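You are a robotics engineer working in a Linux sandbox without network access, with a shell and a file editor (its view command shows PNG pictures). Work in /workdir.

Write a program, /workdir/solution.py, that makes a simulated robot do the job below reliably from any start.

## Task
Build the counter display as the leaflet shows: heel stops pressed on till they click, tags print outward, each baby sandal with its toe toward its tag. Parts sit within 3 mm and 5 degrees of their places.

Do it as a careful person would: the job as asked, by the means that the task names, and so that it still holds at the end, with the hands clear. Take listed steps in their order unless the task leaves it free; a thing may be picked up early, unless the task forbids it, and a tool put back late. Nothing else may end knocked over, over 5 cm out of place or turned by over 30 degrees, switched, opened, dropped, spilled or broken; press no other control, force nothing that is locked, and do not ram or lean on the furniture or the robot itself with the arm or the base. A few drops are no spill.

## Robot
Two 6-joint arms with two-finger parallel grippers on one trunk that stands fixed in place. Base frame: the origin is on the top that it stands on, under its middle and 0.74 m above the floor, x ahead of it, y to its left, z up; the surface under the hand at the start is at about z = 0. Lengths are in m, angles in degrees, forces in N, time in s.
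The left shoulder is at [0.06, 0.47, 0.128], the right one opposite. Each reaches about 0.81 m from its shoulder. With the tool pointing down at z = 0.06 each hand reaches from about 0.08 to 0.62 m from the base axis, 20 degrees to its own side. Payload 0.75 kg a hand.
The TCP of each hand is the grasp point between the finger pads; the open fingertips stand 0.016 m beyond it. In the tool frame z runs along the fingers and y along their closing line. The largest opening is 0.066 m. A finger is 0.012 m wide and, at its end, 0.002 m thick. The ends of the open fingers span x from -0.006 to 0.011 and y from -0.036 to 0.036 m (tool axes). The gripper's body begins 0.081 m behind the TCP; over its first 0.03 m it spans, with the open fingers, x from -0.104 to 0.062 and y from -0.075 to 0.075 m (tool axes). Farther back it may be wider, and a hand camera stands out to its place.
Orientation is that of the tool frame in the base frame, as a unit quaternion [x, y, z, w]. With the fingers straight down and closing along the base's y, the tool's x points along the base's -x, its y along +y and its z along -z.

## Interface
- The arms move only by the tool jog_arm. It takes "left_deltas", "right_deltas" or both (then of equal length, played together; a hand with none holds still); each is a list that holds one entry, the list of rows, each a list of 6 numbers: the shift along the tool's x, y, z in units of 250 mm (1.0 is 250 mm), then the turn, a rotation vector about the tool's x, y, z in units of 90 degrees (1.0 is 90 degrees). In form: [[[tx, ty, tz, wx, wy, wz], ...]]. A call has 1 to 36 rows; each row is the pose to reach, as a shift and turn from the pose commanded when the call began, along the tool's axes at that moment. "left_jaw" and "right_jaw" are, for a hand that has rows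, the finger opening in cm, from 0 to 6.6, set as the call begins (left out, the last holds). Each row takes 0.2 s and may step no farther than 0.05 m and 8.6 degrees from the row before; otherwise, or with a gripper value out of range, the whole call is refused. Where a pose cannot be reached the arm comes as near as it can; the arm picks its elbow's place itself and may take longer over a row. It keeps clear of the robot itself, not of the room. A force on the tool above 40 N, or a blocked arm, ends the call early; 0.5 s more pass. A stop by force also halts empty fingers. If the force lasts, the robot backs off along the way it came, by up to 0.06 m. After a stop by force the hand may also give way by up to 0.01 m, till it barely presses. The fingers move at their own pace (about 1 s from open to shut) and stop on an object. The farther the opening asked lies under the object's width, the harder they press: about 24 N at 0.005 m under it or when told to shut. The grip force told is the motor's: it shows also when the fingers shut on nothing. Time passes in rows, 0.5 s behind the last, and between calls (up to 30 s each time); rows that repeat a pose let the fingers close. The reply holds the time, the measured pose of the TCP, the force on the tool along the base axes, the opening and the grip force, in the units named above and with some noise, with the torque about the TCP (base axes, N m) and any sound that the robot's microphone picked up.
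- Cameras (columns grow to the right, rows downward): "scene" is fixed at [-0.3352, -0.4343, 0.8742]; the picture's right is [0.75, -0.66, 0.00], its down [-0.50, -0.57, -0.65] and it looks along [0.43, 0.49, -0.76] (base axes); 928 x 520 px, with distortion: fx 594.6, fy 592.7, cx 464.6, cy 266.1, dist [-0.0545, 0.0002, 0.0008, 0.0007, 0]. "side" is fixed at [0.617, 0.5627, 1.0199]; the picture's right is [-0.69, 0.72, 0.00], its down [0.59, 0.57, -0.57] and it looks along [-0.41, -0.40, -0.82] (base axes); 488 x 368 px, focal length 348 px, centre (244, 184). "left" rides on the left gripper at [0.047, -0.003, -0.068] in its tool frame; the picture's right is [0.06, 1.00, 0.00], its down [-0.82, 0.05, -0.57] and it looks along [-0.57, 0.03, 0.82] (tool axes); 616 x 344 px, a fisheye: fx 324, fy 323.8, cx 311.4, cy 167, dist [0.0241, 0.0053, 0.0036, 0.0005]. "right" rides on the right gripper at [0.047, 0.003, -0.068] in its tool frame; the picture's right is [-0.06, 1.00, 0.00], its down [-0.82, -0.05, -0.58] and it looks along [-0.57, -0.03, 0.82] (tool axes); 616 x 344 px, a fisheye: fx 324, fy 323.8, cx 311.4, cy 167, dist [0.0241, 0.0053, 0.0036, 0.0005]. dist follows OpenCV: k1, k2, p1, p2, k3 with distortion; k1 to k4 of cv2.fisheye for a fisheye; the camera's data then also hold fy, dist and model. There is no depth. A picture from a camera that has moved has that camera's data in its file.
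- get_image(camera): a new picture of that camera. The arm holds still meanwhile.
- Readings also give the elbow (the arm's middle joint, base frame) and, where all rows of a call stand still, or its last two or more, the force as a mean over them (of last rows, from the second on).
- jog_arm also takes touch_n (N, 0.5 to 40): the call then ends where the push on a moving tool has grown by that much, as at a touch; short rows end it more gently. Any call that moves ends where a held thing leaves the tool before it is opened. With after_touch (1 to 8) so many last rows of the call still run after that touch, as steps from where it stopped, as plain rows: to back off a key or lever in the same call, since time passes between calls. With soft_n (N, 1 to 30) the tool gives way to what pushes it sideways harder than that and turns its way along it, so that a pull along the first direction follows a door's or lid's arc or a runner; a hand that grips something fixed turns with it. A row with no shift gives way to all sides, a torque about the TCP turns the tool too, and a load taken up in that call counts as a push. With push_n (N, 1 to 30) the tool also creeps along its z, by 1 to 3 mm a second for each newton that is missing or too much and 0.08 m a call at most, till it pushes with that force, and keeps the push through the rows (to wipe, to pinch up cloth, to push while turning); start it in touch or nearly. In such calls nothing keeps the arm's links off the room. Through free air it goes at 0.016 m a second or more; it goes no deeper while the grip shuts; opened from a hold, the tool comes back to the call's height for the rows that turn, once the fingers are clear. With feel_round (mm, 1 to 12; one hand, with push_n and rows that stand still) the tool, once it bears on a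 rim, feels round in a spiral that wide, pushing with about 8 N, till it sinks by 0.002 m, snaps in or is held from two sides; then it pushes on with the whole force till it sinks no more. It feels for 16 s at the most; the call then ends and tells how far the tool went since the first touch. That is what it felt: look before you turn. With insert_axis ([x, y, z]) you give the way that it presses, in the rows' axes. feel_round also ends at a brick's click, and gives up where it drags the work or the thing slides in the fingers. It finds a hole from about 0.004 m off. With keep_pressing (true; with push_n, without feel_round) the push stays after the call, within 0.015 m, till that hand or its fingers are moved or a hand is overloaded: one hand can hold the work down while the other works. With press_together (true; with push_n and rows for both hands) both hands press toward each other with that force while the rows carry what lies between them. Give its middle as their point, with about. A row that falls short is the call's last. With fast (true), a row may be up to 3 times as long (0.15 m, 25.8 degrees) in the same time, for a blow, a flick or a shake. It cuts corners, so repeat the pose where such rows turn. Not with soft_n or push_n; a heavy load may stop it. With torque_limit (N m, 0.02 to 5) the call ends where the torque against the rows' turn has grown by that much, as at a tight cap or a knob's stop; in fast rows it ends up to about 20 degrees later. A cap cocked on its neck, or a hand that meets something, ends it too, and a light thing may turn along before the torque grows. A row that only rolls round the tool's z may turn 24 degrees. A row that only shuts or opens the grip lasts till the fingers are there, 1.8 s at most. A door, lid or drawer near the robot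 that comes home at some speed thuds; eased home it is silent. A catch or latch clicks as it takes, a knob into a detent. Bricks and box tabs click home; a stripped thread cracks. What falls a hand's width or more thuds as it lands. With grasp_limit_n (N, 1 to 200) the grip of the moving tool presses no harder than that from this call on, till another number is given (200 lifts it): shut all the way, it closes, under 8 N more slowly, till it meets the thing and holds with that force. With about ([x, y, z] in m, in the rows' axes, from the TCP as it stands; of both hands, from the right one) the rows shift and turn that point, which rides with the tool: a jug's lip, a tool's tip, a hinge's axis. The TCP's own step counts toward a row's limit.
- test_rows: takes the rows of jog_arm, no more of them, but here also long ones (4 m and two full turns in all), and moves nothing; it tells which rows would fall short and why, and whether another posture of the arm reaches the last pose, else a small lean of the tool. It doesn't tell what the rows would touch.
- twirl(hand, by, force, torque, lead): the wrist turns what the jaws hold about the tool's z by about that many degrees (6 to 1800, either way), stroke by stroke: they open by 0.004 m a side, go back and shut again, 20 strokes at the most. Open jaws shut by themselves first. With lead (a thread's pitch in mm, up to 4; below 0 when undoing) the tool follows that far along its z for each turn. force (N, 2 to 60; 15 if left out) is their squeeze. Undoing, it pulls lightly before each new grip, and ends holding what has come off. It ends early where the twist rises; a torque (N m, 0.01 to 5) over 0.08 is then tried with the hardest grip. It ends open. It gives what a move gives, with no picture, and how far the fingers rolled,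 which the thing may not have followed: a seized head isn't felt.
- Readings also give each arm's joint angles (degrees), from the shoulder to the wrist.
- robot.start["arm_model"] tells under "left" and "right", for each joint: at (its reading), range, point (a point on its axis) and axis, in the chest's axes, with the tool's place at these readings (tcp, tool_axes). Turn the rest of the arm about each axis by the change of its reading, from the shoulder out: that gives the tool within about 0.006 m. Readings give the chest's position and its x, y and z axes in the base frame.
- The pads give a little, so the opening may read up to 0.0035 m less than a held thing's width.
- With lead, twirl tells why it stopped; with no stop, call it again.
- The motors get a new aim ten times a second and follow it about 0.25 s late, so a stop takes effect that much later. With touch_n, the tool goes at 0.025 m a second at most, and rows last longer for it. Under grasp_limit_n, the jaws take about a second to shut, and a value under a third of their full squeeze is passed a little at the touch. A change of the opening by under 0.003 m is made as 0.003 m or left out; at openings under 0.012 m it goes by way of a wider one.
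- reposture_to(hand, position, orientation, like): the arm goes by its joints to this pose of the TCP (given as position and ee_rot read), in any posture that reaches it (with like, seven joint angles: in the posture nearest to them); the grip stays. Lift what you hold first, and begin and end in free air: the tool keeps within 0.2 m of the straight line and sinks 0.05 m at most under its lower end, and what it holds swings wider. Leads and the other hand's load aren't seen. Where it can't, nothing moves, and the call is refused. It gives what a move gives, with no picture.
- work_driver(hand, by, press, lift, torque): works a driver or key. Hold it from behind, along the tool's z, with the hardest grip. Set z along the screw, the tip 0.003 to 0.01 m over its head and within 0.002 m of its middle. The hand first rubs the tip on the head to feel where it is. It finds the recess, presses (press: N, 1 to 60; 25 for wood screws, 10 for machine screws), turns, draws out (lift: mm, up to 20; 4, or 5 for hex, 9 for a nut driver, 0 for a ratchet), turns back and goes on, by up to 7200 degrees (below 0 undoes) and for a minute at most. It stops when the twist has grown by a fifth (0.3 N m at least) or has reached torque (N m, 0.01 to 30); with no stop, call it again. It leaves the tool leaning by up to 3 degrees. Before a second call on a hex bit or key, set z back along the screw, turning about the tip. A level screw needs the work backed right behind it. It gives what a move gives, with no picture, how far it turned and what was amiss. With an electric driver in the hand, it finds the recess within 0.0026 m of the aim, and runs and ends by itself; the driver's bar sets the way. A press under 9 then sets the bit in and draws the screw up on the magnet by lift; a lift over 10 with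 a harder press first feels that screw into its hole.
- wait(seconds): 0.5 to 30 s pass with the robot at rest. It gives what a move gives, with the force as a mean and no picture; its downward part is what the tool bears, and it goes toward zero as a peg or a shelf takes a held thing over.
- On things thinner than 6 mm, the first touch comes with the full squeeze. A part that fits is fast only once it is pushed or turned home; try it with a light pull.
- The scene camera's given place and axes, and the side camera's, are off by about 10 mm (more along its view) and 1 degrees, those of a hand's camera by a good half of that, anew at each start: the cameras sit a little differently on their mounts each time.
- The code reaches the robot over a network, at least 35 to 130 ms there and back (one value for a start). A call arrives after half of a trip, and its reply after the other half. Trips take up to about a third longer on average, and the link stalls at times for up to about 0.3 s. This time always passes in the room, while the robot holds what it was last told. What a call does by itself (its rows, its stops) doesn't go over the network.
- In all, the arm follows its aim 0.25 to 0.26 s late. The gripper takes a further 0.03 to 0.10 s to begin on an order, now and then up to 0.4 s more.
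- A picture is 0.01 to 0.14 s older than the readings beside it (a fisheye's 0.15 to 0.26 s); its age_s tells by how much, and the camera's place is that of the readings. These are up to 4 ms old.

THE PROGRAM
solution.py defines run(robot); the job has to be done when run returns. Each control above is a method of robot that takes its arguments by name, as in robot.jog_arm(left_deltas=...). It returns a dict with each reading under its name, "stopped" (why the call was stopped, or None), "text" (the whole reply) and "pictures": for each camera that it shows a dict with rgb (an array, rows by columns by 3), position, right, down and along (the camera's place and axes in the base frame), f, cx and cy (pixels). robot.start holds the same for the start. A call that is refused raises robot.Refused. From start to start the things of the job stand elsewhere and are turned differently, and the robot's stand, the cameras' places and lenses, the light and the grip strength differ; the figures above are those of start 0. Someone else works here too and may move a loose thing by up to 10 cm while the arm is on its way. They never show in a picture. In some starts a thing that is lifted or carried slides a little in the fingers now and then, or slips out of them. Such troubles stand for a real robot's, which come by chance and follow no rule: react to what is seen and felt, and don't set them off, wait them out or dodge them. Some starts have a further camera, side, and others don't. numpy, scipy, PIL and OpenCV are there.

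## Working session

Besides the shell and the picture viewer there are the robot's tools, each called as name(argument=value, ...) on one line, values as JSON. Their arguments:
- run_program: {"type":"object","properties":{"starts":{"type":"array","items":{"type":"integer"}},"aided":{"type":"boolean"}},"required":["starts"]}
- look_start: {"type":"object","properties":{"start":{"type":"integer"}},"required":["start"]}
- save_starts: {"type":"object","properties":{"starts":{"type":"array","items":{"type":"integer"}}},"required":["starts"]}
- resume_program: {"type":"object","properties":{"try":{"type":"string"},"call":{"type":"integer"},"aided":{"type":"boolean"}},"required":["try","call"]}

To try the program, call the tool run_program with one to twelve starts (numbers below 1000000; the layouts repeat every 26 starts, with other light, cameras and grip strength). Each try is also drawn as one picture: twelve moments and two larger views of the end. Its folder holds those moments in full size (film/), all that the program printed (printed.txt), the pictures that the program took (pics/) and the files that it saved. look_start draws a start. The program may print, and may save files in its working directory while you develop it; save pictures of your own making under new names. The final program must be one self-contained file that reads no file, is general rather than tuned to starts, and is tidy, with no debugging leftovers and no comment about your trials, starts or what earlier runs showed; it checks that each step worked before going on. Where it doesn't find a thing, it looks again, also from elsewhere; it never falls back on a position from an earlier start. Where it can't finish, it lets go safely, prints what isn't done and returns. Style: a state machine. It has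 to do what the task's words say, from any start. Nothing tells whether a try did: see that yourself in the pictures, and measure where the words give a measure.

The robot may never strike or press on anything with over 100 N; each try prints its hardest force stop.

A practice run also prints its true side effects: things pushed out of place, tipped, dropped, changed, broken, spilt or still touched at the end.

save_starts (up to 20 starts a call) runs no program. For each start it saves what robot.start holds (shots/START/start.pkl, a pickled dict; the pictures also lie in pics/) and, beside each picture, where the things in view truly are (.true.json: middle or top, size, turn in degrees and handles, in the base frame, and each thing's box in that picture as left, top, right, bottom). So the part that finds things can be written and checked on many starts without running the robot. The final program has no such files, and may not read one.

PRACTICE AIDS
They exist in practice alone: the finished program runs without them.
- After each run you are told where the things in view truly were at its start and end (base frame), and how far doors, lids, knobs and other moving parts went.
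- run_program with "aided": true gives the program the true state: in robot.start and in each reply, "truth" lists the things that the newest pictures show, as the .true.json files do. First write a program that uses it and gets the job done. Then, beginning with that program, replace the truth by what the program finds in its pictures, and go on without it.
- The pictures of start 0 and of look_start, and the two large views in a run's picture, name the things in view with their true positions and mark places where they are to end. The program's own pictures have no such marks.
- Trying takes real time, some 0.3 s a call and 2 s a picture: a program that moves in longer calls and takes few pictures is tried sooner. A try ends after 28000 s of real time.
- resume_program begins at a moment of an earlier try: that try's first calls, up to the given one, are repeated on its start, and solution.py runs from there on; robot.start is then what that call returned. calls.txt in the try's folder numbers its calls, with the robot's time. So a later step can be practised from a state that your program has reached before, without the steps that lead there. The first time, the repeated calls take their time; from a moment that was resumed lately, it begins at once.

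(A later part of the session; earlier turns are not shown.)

View /workdir/runs/033_start235/film.png

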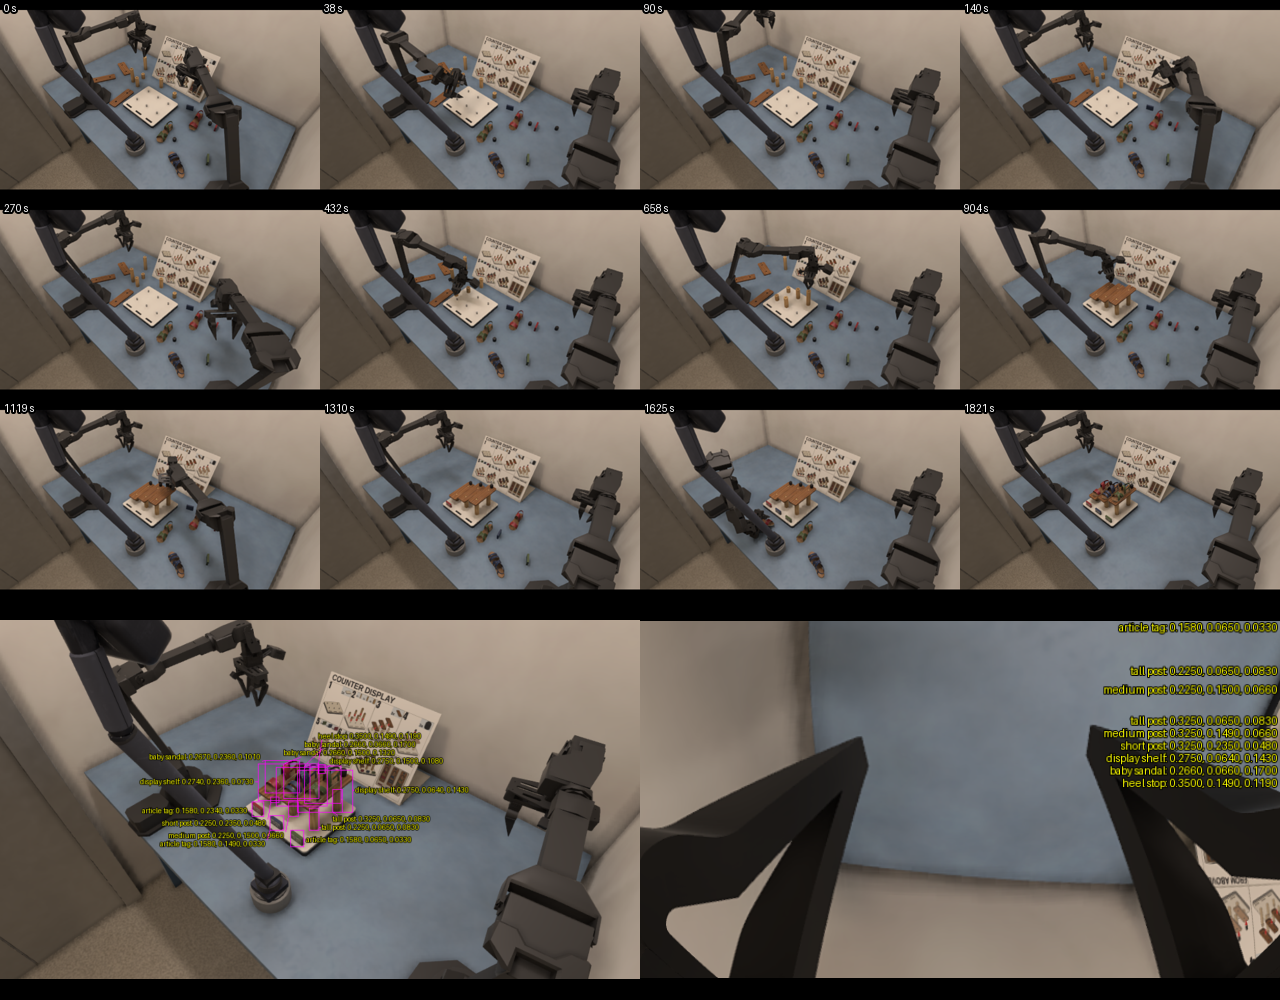

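```bash
cd /workdir; tail -3 runs/033_start235/notes.txt; cp -r src src_033; cat src/a_base.py src/b_space.py
```

```text
908 t1817    still green tag 74/76 paint 0.93 view 2.0 [-0.5 -0.  -0.2  0.  -0.   0.6]
908 t1817    still red sandal 66/114 paint 0.93 view 1.0 [-1.   0.   1.3 -3.   1.  -0.9]
909 t1821 END cpu 62 rss 535
"""Builds the counter display: posts, shelves, heel stops, tags and sandals, in the leaflet's order.

Poses are 4x4 matrices in the base frame, in metres and radians. The hand cameras first calibrate both
arms on the base plate. Every part is then located, checked in the hand and checked at its place by
fitting its outline to the edges in a picture.
"""
import itertools
from collections import namedtuple
from functools import cache, lru_cache, partial

import cv2
import numpy as np
from scipy.interpolate import CubicSpline
from scipy.spatial import cKDTree
from scipy.spatial.transform import Rotation

MM = 1e-3
DEG = np.pi / 180
X, Y, Z = np.eye(3)


# ---------------------------------------------------------------- geometry

def pose(place=(0, 0, 0), turn=None):
    T = np.eye(4)
    T[:3, 3] = place
    if turn is not None:
        T[:3, :3] = turn
    return T


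def rot_x(a):
    c, s = np.cos(a), np.sin(a)
    return np.array([[1, 0, 0], [0, c, -s], [0, s, c]])


def rot_y(a):
    c, s = np.cos(a), np.sin(a)
    return np.array([[c, 0, s], [0, 1, 0], [-s, 0, c]])


def rot_z(a):
    c, s = np.cos(a), np.sin(a)
    return np.array([[c, -s, 0], [s, c, 0], [0, 0, 1]])


def rot(vector):
    return cv2.Rodrigues(np.array(vector, float))[0]


def rotvec(R):
    return Rotation.from_matrix(R).as_rotvec()


def inverse(T):
    return pose(-T[:3, :3].T @ T[:3, 3], T[:3, :3].T)


def apply(T, points):
    return np.asarray(points) @ T[:3, :3].T + T[:3, 3]


def shifted(T, by):
    moved = np.array(T)
    moved[..., :3, 3] += by
    return moved


def upward(T):
    """The steepest way up for a tool, or a stack of them, that does not go along its closing line."""
    return unit(Z - T[..., :3, 1] * T[..., 2:3, 1])


def lifted(T, distance):
    return shifted(T, upward(T) * distance)


def nudged(T, step):
    """T moved by step[:3] and turned about its own origin by step[3:], both along the outer axes."""
    return pose(T[:3, 3] + step[:3], rot(step[3:]) @ T[:3, :3])


def difference(A, B):
    """The step that nudges B into A."""
    return np.r_[A[:3, 3] - B[:3, 3], rotvec(A[:3, :3] @ B[:3, :3].T)]


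def is_within(A, B, shift, turn):
    step = difference(A, B)
    return norm(step[:3]) < shift and norm(step[3:]) < turn


def heading(T):
    return np.arctan2(T[1, 0], T[0, 0])


def norm(v):
    return np.linalg.norm(v, axis=-1)


def unit(v):
    return v / (norm(v)[..., None] + 1e-12)


def wrap(a):
    return (a + np.pi) % (2 * np.pi) - np.pi


def line(a, b, n):
    return np.linspace(np.array(a, float), np.array(b, float), n)


def spread(shift, turn, axes=None):
    """The information matrix of a pose known to these deviations along the given axes."""
    A = np.kron(np.eye(2), np.eye(3) if axes is None else axes)
    sigma = np.r_[np.broadcast_to(shift, 3), np.broadcast_to(turn, 3)]
    return A @ np.diag(sigma ** -2.0) @ A.T


# ---------------------------------------------------------------- kinematics

UPPER_ARM, ELBOW_SET, FOREARM, HAND_LENGTH = np.hypot(0.3, 0.05955), np.arctan2(0.05955, 0.3), 0.3, 0.1997
JOINT_LOW = np.array([-100, -98, 21, -100, 12, -170]) * DEG
JOINT_HIGH = np.array([130, 66, 172, 100, 122, 170]) * DEG
DOWN = np.diag([-1.0, 1.0, -1.0])


class Chain:
    """One arm's joints. side is 1 for the right arm and -1 for the left."""

    def __init__(self, side):
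        self.side = side
        self.shoulder = np.array([0.06, -side * 0.47, 0.128])

    def frames(self, q):
        """The frames of the upper arm, the forearm and the tool, each with its z along the link."""
        s = self.side
        turret = rot_z(s * q[0])
        upper = pose(self.shoulder, turret @ rot_y(q[1]))
        elbow = self.shoulder + turret @ rot_y(q[1] + ELBOW_SET)[:, 2] * UPPER_ARM
        fore = pose(elbow, turret @ rot_y(q[1] + q[2]) @ rot_z(s * q[3]))
        R = fore[:3, :3] @ rot_y(q[4]) @ rot_z(s * q[5])
        return upper, fore, pose(elbow + FOREARM * fore[:3, 2] + HAND_LENGTH * R[:, 2], R)

    def tool(self, q):
        return self.frames(q)[2]

    def jacobian(self, q):
        return np.array([difference(self.tool(q + step), self.tool(q)) for step in 1e-5 * np.eye(6)]).T / 1e-5

    def solve(self, T):
        """The elbow-up joint angles for a tool pose or a stack of them; not a number beyond the arm's length."""
        s = self.side
        x, y, z = np.moveaxis(T[..., :3, 3] - HAND_LENGTH * T[..., :3, 2] - self.shoulder, -1, 0)
        c = (x * x + y * y + z * z - UPPER_ARM ** 2 - FOREARM ** 2) / (2 * UPPER_ARM * FOREARM)
        turn, bend = np.arctan2(y, x), np.arccos(np.where(abs(c) > 1, np.nan, c))
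        lean = np.arctan2(np.hypot(x, y), z) - np.arctan2(FOREARM * np.sin(bend), UPPER_ARM + FOREARM * c)
        cos_t, sin_t, cos_p, sin_p = (f(a)[..., None] for a in (turn, lean + bend) for f in (np.cos, np.sin))
        outward, across = cos_t * T[..., 0, :3] + sin_t * T[..., 1, :3], cos_t * T[..., 1, :3] - sin_t * T[..., 0, :3]
        under, along = cos_p * outward - sin_p * T[..., 2, :3], sin_p * outward + cos_p * T[..., 2, :3]
        return np.stack([s * turn, lean - ELBOW_SET, bend + ELBOW_SET, s * np.arctan2(across[..., 2], under[..., 2]),
                         np.arccos(np.clip(along[..., 2], -1, 1)), s * np.arctan2(along[..., 1], -along[..., 0])], -1)


# ---------------------------------------------------------------- solids and the robot's shape

Solid = namedtuple("Solid", "T half round")


def box(low, high):
    low, high = np.array(low, float), np.array(high, float)
    return Solid(pose((low + high) / 2), (high - low) / 2, False)


def cylinder(radius, bottom, top, x=0.0, y=0.0):
    return Solid(pose((x, y, (bottom + top) / 2)), np.array([radius, radius, (top - bottom) / 2]), True)


def rod(a, b, radius):
    along = unit(b - a)
    across = unit(np.cross(along, Y if abs(along[1]) < 0.9 else X))
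    return Solid(pose((a + b) / 2, np.c_[across, np.cross(along, across), along]),
                 np.array([radius, radius, norm(b - a) / 2]), True)


def placed(T, solids):
    return [solid._replace(T=T @ solid.T) for solid in solids]


def skin(solid, step):
    """Points on a solid's surface, about a step apart."""
    axes = [np.linspace(-h, h, int(np.ceil(2 * h / step)) + 1) for h in solid.half]
    grid = np.stack(np.meshgrid(*axes, indexing="ij"), -1).reshape(-1, 3)
    grid = grid[np.isclose(abs(grid), solid.half).any(1)]
    if solid.round:
        grid[:, :2] *= (abs(grid[:, :2]).max(1) / (norm(grid[:, :2]) + 1e-9))[:, None]
    return apply(solid.T, grid)


class Space:
    """A set of boxes and cylinders that can be asked for distances and lines of sight."""

    SLABS = np.array([X, Y, Z, unit(X + Y), unit(X - Y)])

    def __init__(self, solids):
        self.solids = list(solids)
        self.centre = np.array([s.T[:3, 3] for s in self.solids]).reshape(-1, 3)
        self.axes = np.array([s.T[:3, :3] for s in self.solids]).reshape(-1, 3, 3)
        self.half = np.array([s.half for s in self.solids]).reshape(-1, 3)
        self.round = np.array([s.round for s in self.solids], bool)

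    def __add__(self, solids):
        return Space(self.solids + list(solids))

    def distances(self, points, which=slice(None)):
        local = (points[None] - self.centre[which, None]) @ self.axes[which]
        half, is_round = self.half[which, None], self.round[which]
        d = abs(local) - half
        d[is_round, :, 0] = np.hypot(local[is_round, :, 0], local[is_round, :, 1]) - half[is_round, :, 0]
        d[is_round, :, 1] = -1
        return norm(np.maximum(d, 0)) + np.minimum(d.max(-1), 0)

    def gaps(self, points, limit):
        """The least distance of the points from each solid, told only up to the limit."""
        middle, gaps = points.mean(0), np.full(len(self.solids), limit)
        near = self.distances(middle[None])[:, 0] < norm(points - middle).max() + limit
        gaps[near] = self.distances(points, near).min(1, initial=limit)
        return gaps

    def gap(self, points, limit=0.03):
        return self.gaps(points, limit).min(initial=limit)

    def depth(self, eye, rays, slack=0.0):
        """How far each ray runs from the eye before it meets a solid, grown by the slack."""
        start = ((eye - self.centre)[:, None] @ self.axes) @ self.SLABS.T
        way = (rays[None] @ self.axes) @ self.SLABS.T
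        way[abs(way) < 1e-9] = 1e-9
        corners = np.where(self.round, self.half[:, 0], 1e3)
        width = np.c_[self.half, corners, corners][:, None] + slack
        a, b = (-width - start) / way, (width - start) / way
        enter, leave = np.minimum(a, b).max(-1), np.maximum(a, b).min(-1)
        return np.where((enter < leave) & (enter > 0), enter, 9.0).min(0, initial=9.0)

    def hides(self, eye, points):
        return self.depth(eye, unit(points - eye), MM) < norm(points - eye) - 6 * MM


FULL_OPENING = 0.066
FINGERTIP = 0.016
# Sections through a finger: z, then the least and greatest x and y, with y counted from the gripping face.
FINGER_SECTIONS = np.array([[-81, -32, 28, 5, 42], [-68, -32, 28, 5, 34], [-40, -23, 23, 4, 31],
                            [-25, -17, 17, 3, 20], [0, -8, 11.5, 0, 9], [16, -6, 9, 0, 2.5]]) * MM
PALM = [box((-0.04, -0.075, -0.112), (0.04, 0.075, -0.081)), box((-0.104, -0.035, -0.125), (-0.04, 0.035, -0.081)),
        box((0.04, -0.018, -0.112), (0.062, 0.018, -0.066)), box((-0.035, -0.035, -0.215), (0.035, 0.035, -0.112))]


def finger_skin():
    points = []
    for z in np.r_[np.arange(16, -24, -4), np.arange(-24, -81, -8)] * MM:
        x0, x1, y0, y1 = (np.interp(z, FINGER_SECTIONS[:, 0], column) for column in FINGER_SECTIONS.T[1:])
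        points += [(x, y, z) for x in np.linspace(x0, x1, 4) for y in (y0, y1)]
        points += [(x, (y0 + y1) / 2, z) for x in (x0, x1)]
    return np.array(points)


FINGER_SKIN = finger_skin()
PALM_SKIN = np.vstack([skin(solid, step) for solid, step in zip(PALM, (0.016, 0.016, 0.014, 0.035))])


def fingers_skin(opening):
    one = FINGER_SKIN + Y * opening / 2
    return np.vstack([one, one * [1, -1, 1]])


def link_solids(frames):
    """The upper arm, the forearm and the hand."""
    upper, fore, tool = frames
    return (placed(upper, [box((-0.03, -0.035, -0.03), (0.08, 0.035, 0.335))])
            + placed(fore, [box((-0.035, -0.045, -0.03), (0.035, 0.045, FOREARM + 0.03))])
            + placed(tool, PALM + [box((-0.03, -0.07, -0.081), (0.03, 0.07, FINGERTIP))]))


def trunk_solids():
    solids = [cylinder(0.051, 0, 0.09), rod(np.array([0, 0, 0.07]), np.array([-0.165, 0, 0.565]), 0.03),
              box((-0.19, -0.07, 0.55), (-0.03, 0.07, 0.75))]
    for y in (0.47, -0.47):
        solids += [placed(pose((0.06, y, 0), rot_z(turn * DEG)), [box((-0.104, -0.043, 0), (0.104, 0.043, 0.02))])[0] for turn in range(0, 180, 45)]
        solids += [cylinder(0.075, 0, 0.085, 0.06, y), cylinder(0.05, 0, 0.16, 0.06, y),
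                   box((-0.14, y - 0.1, 0), (0, y + 0.1, 0.06))]
    return solids


TRUNK = trunk_solids()
TABLE = box((-1, -1.5, -0.2), (1.5, 1.5, 0))
```

```bash
cd /workdir && cat src/c_view.py
```

```text
# ---------------------------------------------------------------- pictures and outline fitting

# A stretch of outline: points, the directions along it and out of it, and the image feature that is high inside.
Edge = namedtuple("Edge", "points along outward feature weight")
Fit = namedtuple("Fit", "T information matched expected")


def edge(points, along, outward, feature, weight=1.0):
    points = np.asarray(points, float)
    return Edge(points, np.broadcast_to(along, points.shape), np.broadcast_to(outward, points.shape), feature, weight)


def straight(a, b, n, outward, feature, weight=1.0):
    a, b = np.array(a, float), np.array(b, float)
    return edge(a + (np.arange(n)[:, None] + 0.5) / n * (b - a), unit(b - a), outward, feature, weight)


def arc(centre, radius, angles, feature, weight=1.0, sense=1):
    out = np.c_[np.cos(angles), np.sin(angles), np.zeros(len(angles))]
    return edge(np.asarray(centre) + radius * out, np.cross(Z, out), sense * out, feature, weight)


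def rounded_rectangle(half_x, half_y, radius, z, step, feature):
    edges = []
    for k in range(4):
        R = rot_z(k * np.pi / 2)
        a, b = (half_x, half_y) if k % 2 == 0 else (half_y, half_x)
        edges.append(straight(R @ (a, radius - b, z), R @ (a, b - radius, z), int(2 * (b - radius) / step), R @ X, feature))
        edges.append(arc(R @ (a - radius, b - radius, z), radius, (k + np.array([0.2, 0.5, 0.8])) * np.pi / 2, feature))
    return edges


def finger_outline(opening):
    """The fingers' straight edges as the hand camera sees them, in the tool frame."""
    edges = []
    for side in (1, -1):
        def at(x, y, z):
            return np.array([x, side * (y + opening / 2 / MM), z]) * MM
        edges += [straight(at(-16.85, 4.14, -25), at(-3.0, 0.27, 12.7), 14, -side * Y, "dark"),
                  straight(at(-0.5, -0.06, 16), at(4.5, -0.04, 16), 3, -side * Y, "dark"),
                  straight(at(8.4, 2.72, 14), at(15.3, 17.57, -20), 14, X, "dark")]
    return edges


FINGER_SHADOW = np.array([[-32, 8.4, -67], [-16.85, 4.1, -25], [-1.8, 0, 16], [8, 0, 16], [8, 1.9, 16], [17.8, 23.2, -33],
                          [21.5, 31, -40], [25.3, 31, -50], [26, 45, -62], [-32, 60, -67]]) * MM


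class View:
    """One picture of a hand camera, with the camera's calibrated pose."""

    def __init__(self, picture, arm, q):
        self.pixels, self.arm, self.q, self.opening = np.asarray(picture["rgb"]), arm, q, arm.opening
        self.robot_shape = []
        self.focal = np.array([picture["f"], picture.get("fy", picture["f"])])
        self.centre = np.array([picture["cx"], picture["cy"]])
        self.lens = np.r_[np.array(picture["dist"][:4])[::-1], 1.0]
        self.refresh()

    def refresh(self):
        """Takes over the arm's present calibration."""
        self.tool = self.arm.tool(self.q)
        self.T = self.arm.camera(self.q)
        self.eye = self.T[:3, 3]
        blocked = np.zeros(self.pixels.shape[:2], np.uint8)
        rim = np.vstack([line(a, b, 8) for a, b in zip(FINGER_SHADOW, FINGER_SHADOW[1:])]) + Y * self.opening / 2
        for side in (1, -1):
            uv = self.project(apply(self.tool, rim * [1, side, 1]))
            cv2.fillPoly(blocked, [np.round(uv).astype(np.int32)], 255)
        self.blocked = cv2.dilate(blocked, np.ones((7, 7), np.uint8))

    def project(self, points):
        local = (points - self.eye) @ self.T[:3, :3]
        off_axis = np.hypot(local[..., 0], local[..., 1]) + 1e-12
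        angle = np.minimum(np.arctan2(off_axis, local[..., 2]), 1.7)
        return local[..., :2] * (angle * np.polyval(self.lens, angle ** 2) / off_axis)[..., None] * self.focal + self.centre

    def rays(self, uv):
        flat = (np.asarray(uv, float) - self.centre) / self.focal
        angles = np.linspace(0, 1.5, 300)
        angle = np.interp(norm(flat), angles * np.polyval(self.lens, angles ** 2), angles)[..., None]
        return np.concatenate([unit(flat) * np.sin(angle), np.cos(angle)], -1) @ self.T[:3, :3].T

    def on_level(self, uv, z):
        """Where the pixels' rays meet the plane at this height."""
        rays = self.rays(uv)
        return self.eye + rays * ((z - self.eye[2]) / np.minimum(rays[..., 2:], -1e-3))

    def sample(self, image, uv, outside=0):
        uv = uv.astype(np.float32)
        flat = uv.reshape(len(uv), -1, 2)
        values = cv2.remap(image, flat[..., 0], flat[..., 1], cv2.INTER_LINEAR, borderValue=(outside,) * 4)
        return values.reshape(uv.shape[:-1] + image.shape[2:])

    def is_clear(self, uv):
        """Whether the pixels lie in the picture and beside the fingers."""
        return self.sample(self.blocked, uv, outside=255) < 3

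    def depth_image(self, space, slack):
        height, width = self.pixels.shape[:2]
        uv = np.stack(np.meshgrid(np.arange(1.5, width, 4), np.arange(1.5, height, 4)), -1)
        depth = np.array([space.depth(self.eye, row, slack) for row in self.rays(uv)])
        return cv2.resize(depth.astype(np.float32), (width, height), interpolation=cv2.INTER_NEAREST)

    @lru_cache(maxsize=100)
    def feature(self, name):
        return FEATURES[name](self.feature, self).astype(np.float32)

    def match(self, edges, T, reach, occluders=None, masked=True, lenient=False):
        """Seeks the picture's edge across each outline point, up to reach pixels away; if lenient, any strong edge will do."""
        points = np.vstack([e.points for e in edges])
        along, outward = (np.vstack([getattr(e, key) for e in edges]) @ T[:3, :3].T for key in ("along", "outward"))
        names = np.concatenate([[e.feature] * len(e.points) for e in edges])
        weights = np.concatenate([[e.weight] * len(e.points) for e in edges])
        world = apply(T, points)
        uv = self.project(world)
        tangent = unit(self.project(world + 1e-4 * along) - uv)
        normal = np.c_[-tangent[:, 1], tangent[:, 0]]
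        normal *= np.sign(((self.project(world + 1e-4 * outward) - uv) * normal).sum(1))[:, None]
        steps = np.arange(-reach - 2, reach + 2.01, 0.5)
        comb = uv[:, None] + steps[:, None] * normal[:, None]
        clear = self.is_clear(comb) if masked else self.sample(np.ones(self.blocked.shape, np.float32), comb) > 0.99
        clear = clear[:, :-8] & clear[:, 8:]
        visible = clear[:, 2 * reach]
        if occluders is not None:
            visible = visible & ~occluders.hides(self.eye, world)
        colour = sum(self.sample(self.feature("rgb"), comb + k * tangent[:, None]) for k in (-1, 0, 1)) / 3
        slope = norm(colour[:, 2:] - colour[:, :-2])
        inside = np.zeros(comb.shape[:2], np.float32)
        for name in set(names):
            inside[names == name] = self.sample(self.feature(name), comb[names == name])
        drop = np.clip(inside[:, :-8] - inside[:, 8:], 0, 1)
        before, peak, after = slope[:, 2:-4], slope[:, 3:-3], slope[:, 4:-2]
        drop = np.maximum(drop, 0.25 * lenient * (peak > 7))
        score = np.sqrt(peak) * drop * (clear & (peak >= before) & (peak > after) & (drop > 0.2) & (peak > 3))
        best = np.argmax(score / (1 + (steps[4:-4] / (reach + 1)) ** 2), 1)
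        at = np.arange(len(uv)), best
        offset = steps[4:-4][best] + 0.25 * (before - after)[at] / np.minimum((before - 2 * peak + after)[at], -1e-6)
        good = visible & (score[at] > 0)
        inner, outer = colour[:, :-8][at].mean(1), colour[:, 8:][at].mean(1)
        bloom = np.sign(inner - outer) * np.interp(np.maximum(inner, outer), (215, 245), (0.2, 0.8))
        found = uv + offset[:, None] * normal
        return Match(self, points[good], found[good], normal[good], weights[good], bloom[good], weights[visible].sum())


class Match(namedtuple("Match", "view points found normal weights bloom expected")):
    """Outline points with the edge pixels found for them; bloom is how far glare may have pushed each one."""

    def misses(self, T):
        """The pixel distances at this pose, and how they change with a nudge of it."""
        world = apply(T, self.points)
        uv = self.view.project(world[None] + np.r_[[np.zeros(3)], 1e-5 * np.eye(3)][:, None])
        across = ((uv - self.found) * self.normal).sum(-1)
        slope = (across[1:] - across[0]).T / 1e-5
        return across[0], np.c_[slope, np.cross(world - T[:3, 3], slope)]


def fit_outline(views, outline, start, prior, reaches=(8, 4, 2), occluders=None, masked=True, roughness=0.0, lenient=False):
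    """Moves a pose until outline(eye in the pose's frame) lies on the edges in all views."""
    T, glare = start, np.zeros(len(views))
    tolerance = max(1.0, *(roughness * view.focal[0] / norm(start[:3, 3] - view.eye) for view in views))
    for reach in np.maximum(reaches, round(2 * tolerance)):
        matches = [v.match(outline(apply(inverse(T), v.eye)), T, reach, occluders, masked, lenient and reach <= 2) for v in views]
        for softness in (0.6, 0.3, 0.2):
            information, pull, matched = np.zeros((6, 6)), prior @ difference(T, start), 0.0
            for k, match in enumerate(matches):
                raw, slope = match.misses(T)
                miss = raw + glare[k] * match.bloom
                weight = match.weights / (1 + (miss / (softness * reach + 0.1)) ** 2) / max(0.6, 0.4 * reach) ** 2
                stiffness, coupling = 1 + weight @ match.bloom ** 2, slope.T @ (weight * match.bloom)
                glare[k] = -(weight * match.bloom) @ raw / stiffness
                information += slope.T @ (slope * weight[:, None]) - np.outer(coupling, coupling) / stiffness
                pull += slope.T @ (weight * raw) + coupling * glare[k]
                matched += match.weights[abs(miss) < tolerance].sum()
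            T = nudged(T, -np.linalg.solve(information + prior, pull))
    return Fit(T, information, matched, sum(match.expected for match in matches))


def support(fit):
    return fit.matched / max(fit.expected, 1.0)


def is_clearly_better(fit, other):
    return fit.matched > 1.15 * other.matched + 3


def best_fit(view, outline, starts, prior, widest, occluders=None, roughness=0.0):
    """The best of a narrow and a wide search from each of these poses; the first gives way only to a clearly better one."""
    fits = [fit_outline([view], outline, T, prior, reaches, occluders, roughness=roughness, lenient=True)
            for T in starts for reaches in ((6, 3, 2, 2), (widest, widest // 2, 4, 2, 2))]
    first, best = (max(some, key=lambda fit: fit.matched) for some in (fits[:2], fits))
    return best if is_clearly_better(best, first) else first


def in_frame(outline, T, eye):
    """The outline of something that has this pose in some frame, as an outline of that frame."""
    return [e._replace(points=apply(T, e.points), along=e.along @ T[:3, :3].T, outward=e.outward @ T[:3, :3].T)
            for e in outline(apply(inverse(T), eye))]


def colour_axes(rgb):
    """Lightness, warmth (red against blue) and greenness, as logarithms."""
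    r, g, b = np.moveaxis(np.log(rgb + 8), -1, 0)
    return np.stack([np.log(rgb.mean(-1) + 8), r - b, g - (r + b) / 2], -1)


def table_colour(view):
    """The colour of the large cool-toned surface in a picture."""
    colours = colour_axes(cv2.GaussianBlur(view.feature("rgb"), (0, 0), 2))[view.blocked == 0]
    colours = colours[colours[:, 0] > np.percentile(colours[:, 0], 90) - 1.0]
    return np.median(colours[colours[:, 1] < np.percentile(colours[:, 1], 5) + 0.1], 0)


def ramp(values, low, high):
    return np.clip((values - low) / (high - low), 0, 1)


FEATURES = {
    "rgb": lambda f, view: view.pixels,
    "colour": lambda f, view: colour_axes(cv2.GaussianBlur(f("rgb"), (0, 0), 0.7)) - view.arm.table_colour,
    "light": lambda f, view: 2 * np.log(f("rgb").mean(2) + 8),
    "dark": lambda f, view: -f("light"),
    "lightness": lambda f, view: f("colour")[..., 0],
    "warmth": lambda f, view: f("colour")[..., 1],
    "coolness": lambda f, view: -f("warmth"),
    "tint": lambda f, view: f("colour")[..., 2],
    "redness": lambda f, view: -2 * f("tint"),
    "greenness": lambda f, view: 4 * np.maximum(f("tint"), 0) - 0.3 * f("lightness") - 0.5 * np.maximum(f("warmth"), 0.5),
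    "blueness": lambda f, view: -np.maximum(f("lightness"), -0.8) - 8 * np.clip(f("tint"), -0.06, 0) - np.maximum(f("warmth"), 0.1),
    "wood": lambda f, view: ramp(f("warmth"), 0.45, 0.6) * ramp(f("tint"), -0.12, -0.07) * ramp(f("tint"), 0.14, 0.1),
    "red": lambda f, view: ramp(f("tint"), -0.09, -0.16),
    "green": lambda f, view: ramp(f("tint"), 0.06, 0.11) * ramp(f("warmth"), 0.62, 0.55),
    "blue": lambda f, view: ramp(f("warmth"), 0.1, 0.03) * ramp(-10 * f("tint") - 0.8 * f("lightness") - 2 * f("warmth"), 0.4, 0.7),
    "black": lambda f, view: (ramp(f("lightness"), -0.15, -0.45) * ramp(f("warmth"), 0.0, 0.08) * ramp(f("warmth"), 0.4, 0.3)
                              * ramp(abs(f("tint")), 0.07, 0.05)),
    "table": lambda f, view: ramp(f("warmth"), 0.2, 0.12) * ramp(f("lightness"), -0.6, -0.4) * ramp(f("lightness"), 0.45, 0.3),
}
```

```bash
cd /workdir && cat src/d_parts.py
```

```text
# ---------------------------------------------------------------- the plate

PLATE_TOP = 0.024
COLUMNS = (0.085, 0.0, -0.085)
PEG_ROWS = (0.07, -0.03)
SLOT_ROW = -0.097
PEG_HEIGHT = 0.014


def round_outline(eye, radius, bottom, top, feature, n, x=0.0, y=0.0, weight=1.0):
    """The silhouette of a cylinder along z: its bottom rim, its top rim and its sides."""
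    towards = np.arctan2(eye[1] - y, eye[0] - x)
    width = np.arccos(min(1.0, radius / max(np.hypot(eye[0] - x, eye[1] - y), 1e-6)))
    edges = []
    for z, end in ((bottom, -1), (top, 1)):
        span = (width, 2 * np.pi - width) if end * (eye[2] - z) > 0 else (-width, width)
        count = int(radius * (span[1] - span[0]) / (3.5 * MM) + 1.5) * (span[1] - span[0] > 0.6)
        rim = arc((x, y, z), radius, towards + np.linspace(*span, count + 2)[1:-1], feature, weight)
        edges.append(rim._replace(outward=rim.outward + end * Z))
    for a in (towards + width, towards - width) if width > 0.3 else ():
        out = rot_z(a) @ X
        edges.append(straight((x, y, bottom) + radius * out, (x, y, top) + radius * out, n, out, feature, weight))
    return edges


def plate_outline(eye):
    """The plate in its own frame, which lies on the table under its middle with the slots toward -x."""
    edges = rounded_rectangle(0.11475, 0.12975, 0.012, PLATE_TOP - 0.0006, 0.008, "light")
    for y in COLUMNS:
        for out, half, length, n in ((X, 0.0052, 0.02, 8), (-X, 0.0052, 0.02, 8), (Y, 0.0228, 0.003, 2), (-Y, 0.0228, 0.003, 2)):
            middle, along = np.array([SLOT_ROW, y, PLATE_TOP - 0.0006]) + half * out, np.cross(Z, out)
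            middle[2] -= 0.5 * MM * ((eye - middle) @ out < 0)
            edges.append(straight(middle - length * along, middle + length * along, n, -out, "light"))
        for x in PEG_ROWS:
            edges += round_outline(eye, 0.00485, PLATE_TOP + 0.002, PLATE_TOP + 0.011, "dark", 3, x, y, weight=0.5)[2:]
    return edges


PLATE_SOLIDS = [box((-0.115, -0.13, 0), (0.115, 0.13, PLATE_TOP))] + [
    cylinder(0.005, PLATE_TOP, PLATE_TOP + PEG_HEIGHT, x, y) for x in PEG_ROWS for y in COLUMNS]


# ---------------------------------------------------------------- the loose parts
# Each part's frame lies under its middle and has the plate's axes once the part is in its place.

TURNS = np.array([pose(turn=rot_z(angle * DEG)) for angle in range(0, 360, 15)])


def only(stretch, keep):
    return Edge(stretch.points[keep], stretch.along[keep], stretch.outward[keep], stretch.feature, stretch.weight)


def beside(eye, edges, solid):
    """The edges without the points that are seen before or behind the solid."""
    space = Space([solid])
    return [only(e, space.depth(eye, unit(e.points - eye), 0.5 * MM) > 1) for e in edges]


# A way to pinch a part: the point between the pads, how far down the fingers it lies, the turn of the
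# closing line from y, the part's width there, the hand's tilts about that line, and a cost. One that
# is not firm only serves to fetch a fallen part; one with a roll comes from the part's side.
Pinch = namedtuple("Pinch", "point depth turn width tilts cost is_firm roll", defaults=[True, 0.0])


class Kind:
    """What all kinds of part share. A rest is a pose in which the part can lie on the table; the
    fingers keep above the height `floor` on it; it is lined up to within `aim` and sinks by `engage` onto
    or into its seat. Its outline is good to `roughness`. In its seat it may be off by `leeway` (sideways, in height, in turn); `slips`
    are the ways in which it may sit badly, and `swings` are large turns that it may take in the fingers.
    Only its marks tell whether it is turned round or, by `overturn`, upside down."""

    is_round, has_front, overturn, least_support, least_paint = False, False, None, 0.6, 0.5
    roughness, aim, rests, swings = 0.0, 0.5 * MM, [pose()], ()
    leeway, slips = (4.5 * MM, 5 * MM, 6 * DEG), [pose()]
    just_placed = spread(3 * MM, np.array([1, 2, 3]) * DEG)

    def paints(self):
        return [self.paint] * len(self.solids)

    def painted_points(self):
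        """Points just under the surface, by the paint that they show."""
        solid = self.solids[0]
        return {self.paint: skin(solid._replace(half=solid.half - 2 * MM), solid.half.max() / 5)}

    def held_outline(self, eye):
        return self.outline(eye)

    def seated_outline(self, eye):
        return self.outline(eye)

    def marks(self, view, T, occluders):
        """Evidence that the front and that the top are where this pose has them, and the most that this view could give."""
        return (0.0, 0.0), (0.0, 0.0)


class Post(Kind):
    family, paint, is_round, radius = "post", "wood", True, 0.013
    floor, engage, just_placed = 0.005, PEG_HEIGHT, spread(3 * MM, np.array([0.3, 0.3, 3]) * DEG)

    def __init__(self, name, length):
        self.name, self.length = name, length
        self.solids = [cylinder(self.radius, 0, length), cylinder(0.005, length, length + 0.008)]
        self.rests = [pose(), pose((-length / 2, 0, self.radius), rot_y(90 * DEG))]
        self.pinches = [Pinch((0, 0, length - drop), 0.004, 0, 0.026, range(-60, 61, 15), cost)
                        for drop, cost in ((min(0.03, 0.4 * length), 0), (0.008, 1))]

    def outline(self, eye):
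        body = round_outline(eye, 0.01285, 0.0003, self.length - 0.0004, "warmth", int(self.length / 0.005))
        tenon = round_outline(eye, 0.0049, self.length, self.length + 0.0068, "warmth", 3)[1:]
        return beside(eye, body, self.solids[1]) + beside(eye, tenon, self.solids[0])


class Shelf(Kind):
    family, name, paint, has_front = "shelf", "shelf", "wood", True
    thickness, holes, pin, pin_top = 0.008, (-0.05, 0.05), 0.075, 0.016
    solids = [box((-0.088, -0.029, 0), (0.088, 0.029, thickness)), cylinder(0.003, thickness, pin_top, pin)]
    floor, engage = 0.0015, 0.008
    leeway, slips = (4 * MM, 3.5 * MM, 3.2 * DEG), [pose(), pose(Z * 0.0045, rot_y(4.3 * DEG)), pose(Z * 0.0045, rot_y(-4.3 * DEG))]
    pinches = [Pinch((x, 0, 0.004), 0.01, 0, 0.058, range(-30, 31, 10), (x / 0.02) ** 2) for x in (0, -0.02, 0.02, -0.045, 0.045, -0.068, 0.068)]
    pinches.append(Pinch((pin, 0, 0.0125), 0.0125, 90 * DEG, 0.006, (-8, 0, 8), 30, False))

    def border(self, eye):
        edges = []
        for e in rounded_rectangle(0.0879, 0.02895, 0.01, self.thickness, 0.0065, "warmth"):
            facing = (unit(eye - e.points) * e.outward).sum(1) > 0.2
            edges += [only(e, ~facing), only(e, facing)._replace(feature="light")]
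        return edges

    def outline(self, eye):
        edges = self.border(eye)
        for x in self.holes:
            rim = arc((x, 0, self.thickness), 0.0058, np.arange(0, 360, 30) * DEG, "light", sense=-1)
            facing = (unit(eye - rim.points) * rim.outward).sum(1) > 0.1
            edges += [only(rim, facing), only(rim, ~facing)._replace(feature="warmth", weight=0.5)]
        return edges

    def seated_outline(self, eye):
        """On its posts the shelf shows a dark ring round each tenon; the pin's top is grey."""
        around = np.arange(0, 360, 24) * DEG
        rings = [arc((x, 0, self.thickness), 0.0059, around, "light", sense=-1) for x in self.holes]
        return self.border(eye) + rings + [arc((self.pin, 0, self.pin_top), 0.003, around, "coolness", 0.7)]

    def marks(self, view, T, occluders):
        """The pin stands at the back."""
        evidence = clarity = 0.0
        for end in (1, -1):
            head = apply(T, [(end * self.pin, 0, self.pin_top - MM)])
            ray = unit(head[0] - view.eye) @ T[:3, :3]
            behind = np.array([end * self.pin, 0]) + ray[:2] * (self.pin_top - self.thickness) / max(-ray[2], 0.1)
            patch = view.project(head + MM * np.array([(0, 0, 0), X, -X, Y, -Y]) @ T[:3, :3].T)
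            if np.all(abs(behind) < (0.084, 0.024)) and view.is_clear(patch).all() and not occluders.hides(view.eye, head)[0]:
                grey = 1 - 2 * ramp(view.sample(view.feature("warmth"), patch).min(), 0.4, 0.65)
                weight = min(2.0, (0.3 / norm(head[0] - view.eye)) ** 2)
                evidence, clarity = evidence + end * grey * weight, clarity + weight
        return (evidence, 0.0), (clarity, 0.0)


class Stop(Kind):
    family, name, paint, is_round, radius, length = "stop", "heel stop", "black", True, 0.01, 0.022
    least_paint, solids = 0.3, [cylinder(radius, 0, length)]
    rests, overturn = [pose(), pose((-length / 2, 0, radius), rot_y(90 * DEG))], pose(Z * length, rot_y(np.pi))
    floor, engage, swings = 0.003, 0.009, (-24 * DEG, -12 * DEG, 12 * DEG, 24 * DEG)
    aim, leeway = 0.4 * MM, (4.5 * MM, 6 * MM, 8 * DEG)
    pinches = [Pinch((0, 0, 0.013), 0.005, 0, 0.02, tilts, cost) for tilts, cost in ((range(-50, 11, 10), 0), (range(20, 51, 10), 3))]

    def outline(self, eye):
        """The glossy bevel round the top mirrors the surroundings, so the flat top stands in for it."""
        edges = round_outline(eye, 0.0095, 0.001, 0.0195, "dark", 6)
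        edges[1] = round_outline(eye, 0.0083, 0, self.length, "dark", 1)[1]
        return edges

    def held_outline(self, eye):
        """From close by the near rim of the top shows too, which tells how the stop leans."""
        edges = round_outline(eye, 0.00962, 0.0008, 0.0195, "dark", 6)
        edges[1] = round_outline(eye, 0.008, 0, self.length, "dark", 1)[1]
        rim = arc((0, 0, self.length), 0.008, np.arctan2(eye[1], eye[0]) + np.linspace(-60, 60, 7) * DEG, "light")
        return edges + [rim] * bool(eye[2] > self.length + 0.006)

    def marks(self, view, T, occluders):
        """The bore shows as a dark spot on the lower end."""
        towards = apply(inverse(T), view.eye) - Z * self.length / 2
        frontal, end = abs(unit(towards)[2]), np.sign(towards[2])
        clarity = min(2.0, (frontal / norm(towards)) ** 2 / 8) * ramp(frontal, 0.25, 0.45)
        points = apply(T, Z * self.length * (end > 0) + np.vstack([radius * TURNS[:, :3, 0] for radius in (0.0015, 0.0055)]))
        uv = view.project(points)
        if clarity < 0.3 or not view.is_clear(uv).all() or occluders.hides(view.eye, points).any():
            return super().marks(view, T, occluders)
        inner, outer = view.sample(view.feature("lightness"), uv).reshape(2, -1)
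        darker = np.percentile(outer, 30) - inner.min()
        return (0.0, end * (1 - 2 * ramp(darker, 0.1, 0.4)) * clarity), (0.0, clarity)


class Tag(Kind):
    """A small slab with its print toward -x."""

    family, has_front, overturn = "tag", True, pose(Z * 0.034, rot_x(np.pi))
    solids = [box((-0.0045, -0.022, 0), (0.0045, 0.022, 0.034))]
    rests = [pose(), pose((-0.017, 0, 0.0045), rot_y(90 * DEG))]
    floor, engage, rounding = 0.012, 0.008, 0.0011
    pinches = [Pinch((0, 0, 0.026), 0.006, 0, 0.044, range(-60, 61, 10), 0), Pinch((0, 0, 0.026), 0.006, 90 * DEG, 0.009, range(-45, 46, 15), 0)]

    def __init__(self, colour):
        self.name, self.paint = colour + " tag", colour

    def outline(self, eye):
        """The silhouette of the rounded edges, without the faces that are seen so flat that they mirror the surroundings."""
        middle, half = self.solids[0].T[:3, 3], self.solids[0].half - self.rounding
        faces = [(a, unit(eye - middle - a * half) @ a > 0.18) for a in np.r_[np.eye(3), -np.eye(3)]]
        edges = []
        for (a, a_shows), (b, b_shows) in itertools.product(faces, faces):
            if a @ b == 0 and a_shows and not b_shows:
                centre, reach = middle + (a + b) * half, np.cross(a, b) * (half - 0.3 * MM)
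                centre += self.rounding * unit(np.cross(eye - centre, reach)) * np.sign(np.cross(eye - centre, reach) @ (a + b))
                edges.append(straight(centre - reach, centre + reach, int(norm(reach) / 0.002) + 1, a + b, self.paint + "ness"))
        return edges

    def marks(self, view, T, occluders):
        """The light print is on the front face: a long line at the top and a short one under it."""
        towards = apply(inverse(T), view.eye) - Z * 0.017
        frontal, face = abs(unit(towards)[0]), np.sign(towards[0])
        clarity = min(2.0, (frontal / norm(towards)) ** 2 / 2) * ramp(frontal, 0.25, 0.45)
        y, z = (axis.ravel() for axis in np.meshgrid(np.arange(-17, 18), np.arange(5, 30)))
        points = apply(T, np.c_[np.full(len(y), face * 4.5), y, z] * MM)
        uv = view.project(points)
        clear = view.is_clear(uv) & ~occluders.hides(view.eye, points)
        if clarity < 0.2 or clear.mean() < 0.7:
            return super().marks(view, T, occluders)
        texts = [(height >= 23) | ((height >= 13) & (abs(y) <= 11)) for height in (z, 34 - z)]
        lightness = view.sample(view.feature("lightness"), uv)[clear]
        upright, overturned = (np.linalg.lstsq(np.c_[text, np.ones(len(y)), y, z][clear], lightness, rcond=None)[0][0] for text in texts)
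        printed = ramp(max(upright, overturned), 0.02, 0.1)
        return clarity * np.array([face * (1 - 2 * printed), printed * np.clip((upright - overturned) / 0.06, -1, 1)]), (clarity, clarity * (face < 0))


class Sandal(Kind):
    """A sole with its toe toward -x, arched bands over it and a strap round the heel."""

    family, least_support, roughness = "sandal", 0.45, 0.7 * MM
    half_length, sole_top, floor, engage, leeway = 0.0675, 0.0107, 0.0025, 0.0, (1.8 * MM, 4 * MM, 3 * DEG)
    pinches = [Pinch((0.012, 0.0012, 0.006), 0.01, 0, 0.035, range(-40, 41, 10), 0), Pinch((-0.03, 0, 0.006), 0.01, 0, 0.044, range(-40, 41, 10), 12)]
    just_placed = spread(np.array([3, 3, 0.3]) * MM, np.array([0.2, 0.2, 3]) * DEG)
    SQUASH = np.array([1, 0.86, 1])
    STATIONS = np.linspace(-90, 90, 11) * DEG
    LEFT = CubicSpline(STATIONS, np.array([0, 6.6, 17.1, 21.7, 22.9, 19.4, 17.9, 17.2, 14.6, 8.8, -0.3]) * MM)
    RIGHT = CubicSpline(STATIONS, np.array([0, -10, -20.1, -22.5, -22.1, -15.1, -13.6, -15.5, -14.4, -8.4, -0.3]) * MM)

    def __init__(self, colour, bands, heel_height):
        """Each band is given in mm: where its left and right feet stand, its width and its height."""
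        self.name, self.paint = colour + " sandal", colour
        stations = np.linspace(-90, 90, 31) * DEG
        x = self.half_length * np.sin(stations)
        self.sole = np.c_[np.r_[x, x[-2::-1]], np.r_[self.RIGHT(stations), self.LEFT(stations[-2::-1])], np.full(61, self.sole_top)]
        self.ribbons = [self.band(*np.array(band) * MM) for band in bands]
        around = np.linspace(-90, 90, 13) * DEG
        loop = np.vstack([[22, -15], np.c_[34 + 28.4 * np.cos(around), 0.2 + 14.9 * np.sin(around)], [22, 15.4]])
        loop = np.c_[loop, heel_height + 0.165 * (loop[:, 0] - 36)] * MM
        self.ribbons.append((loop + Z * 0.0032, loop - Z * 0.0032))
        for foot, head in ((15.8, 14.4), (-14.8, -14)):
            upright = line((44.8, foot, 10.8), (44.8, head, heel_height), 5) * MM
            self.ribbons.append((upright + X * 0.0031, upright - X * 0.0031))
        rails = np.vstack(sum(map(list, self.ribbons), []))
        top, front = rails[:, 2].max(), rails[abs(rails[:, 0] + 0.03) < 0.009, 2].max()
        self.pinches = self.pinches + [Pinch((-0.03, 0, front / 2), 0.012, 0, front, (-20, 0, 20), 20, False, roll * DEG) for roll in (90, -90)]
        self.solids = [box((-0.0675, -0.023, 0), (-0.005, 0.023, self.sole_top)), box((-0.005, -0.016, 0), (0.0675, 0.019, self.sole_top)),
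                       box((-0.05, -0.021, self.sole_top), (-0.01, 0.021, 0.031)), box((-0.005, -0.015, self.sole_top), (0.033, 0.018, top)),
                       box((0.033, -0.015, self.sole_top), (0.063, 0.016, (heel_height + 7) * MM))]

    def paints(self):
        return ["wood"] * 2 + [self.paint] * 3

    def painted_points(self):
        return {"wood": self.sole[::2] * [0.96, 0.85, 0.5], self.paint: np.vstack([((a + b) / 2)[1::2] for a, b in self.ribbons])}

    def band(self, left, right, width, height):
        angles, middle, rails = np.linspace(2, 178, 19) * DEG, (left + right) / 2, []
        for side in (1, -1):
            x = middle + (left - right) / 2 * np.cos(angles) + side * width / 2
            a, b = self.LEFT(np.arcsin(x / self.half_length)), self.RIGHT(np.arcsin(x / self.half_length))
            rise = height + 0.325 * (x - middle) - self.sole_top
            rails.append(np.c_[x, (a + b) / 2 + ((a - b) / 2 - 0.0004) * np.cos(angles), self.sole_top + rise * np.sin(angles) ** 0.95])
        return rails

    def outline(self, eye):
        ahead = unit(Z * 0.02 - eye)
        across = unit(np.cross(ahead, (0.3, 0.2, 1)))
        axes = np.c_[across, np.cross(ahead, across), ahead]

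        def pixels(points):
            local = (points - eye) @ axes
            return np.clip(local[..., :2] / np.maximum(local[..., 2:], 0.005) * norm(eye) * 1500 + 200, 0, 399)

        def is_bare(points):
            u, v = np.round(pixels(points)).astype(int).T
            return straps[v, u] == 0

        def sideways(points, along, outward):
            side = np.cross(unit(points - eye), along)
            lean = (unit(side) * outward).sum(1)
            return unit(side) * np.sign(lean)[:, None], (abs(lean) > 0.15) & (norm(side) > 0.3)

        straps = np.zeros((400, 400), np.uint8)
        for a, b in self.ribbons:
            for quad in pixels(np.stack([a[1:], a[:-1], b[:-1], b[1:]], 1)):
                cv2.fillConvexPoly(straps, (quad * 16).astype(np.int32), 1, shift=4)
        points, along = (self.sole[1:] + self.sole[:-1]) / 2, unit(np.diff(self.sole, axis=0))
        outward = np.cross(along, Z)
        points[((unit(eye - points) * outward).sum(1) > 0.05) == (eye[2] > self.sole_top / 2), 2] = 0.0012
        side, keep = sideways(points, along, outward)
        edges = [only(edge(points, along, outward, "warmth", 0.7), keep & is_bare(points + side * 2 * MM) & is_bare(points - side * 2 * MM))]
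        if eye[2] < 0:
            cv2.fillPoly(straps, [(pixels(self.sole * [1, 1, 0]) * 16).astype(np.int32)], 1, shift=4)
        for rail, other in (pair for ribbon in self.ribbons for pair in (ribbon, ribbon[::-1])):
            points, along = (rail[1:] + rail[:-1]) / 2, unit(np.diff(rail, axis=0))
            face = unit(np.cross(along, (rail - other)[1:]))
            side, keep = sideways(points, along, np.cross(face, along))
            keep &= is_bare(points + side * 1.5 * MM) & is_bare(points + side * 2.5 * MM)
            points = points + 0.8 * MM * face * np.sign((face * side).sum(1))[:, None]
            edges.append(only(edge(points, along, side, self.paint + "ness"), keep))
        return edges

    def held_outline(self, eye):
        """The soft sandal is narrower while it is squeezed."""
        return [e._replace(points=e.points * self.SQUASH) for e in self.outline(eye / self.SQUASH)]


POSTS = [Post("short post", 0.04), Post("medium post", 0.075), Post("tall post", 0.11)]
SHELF, STOP = Shelf(), Stop()
TAGS = [Tag(colour) for colour in ("red", "blue", "green")]
SANDALS = [Sandal("red", [(-36.3, -36.1, 21.2, 25.4), (21.9, 11, 21.3, 51.4)], 38.3),
           Sandal("blue", [(-44, -44.1, 11.1, 22.5), (-26.6, -26.5, 12.1, 28.7), (0.3, 16.3, 13.8, 45.6), (16.2, -1.9, 14.1, 43.8)], 33.2),
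           Sandal("green", [(-42.5, -13.6, 13.1, 30.3), (-14, -43.2, 14, 32.3), (23.2, 13.7, 11.3, 51.4)], 36.2)]
```

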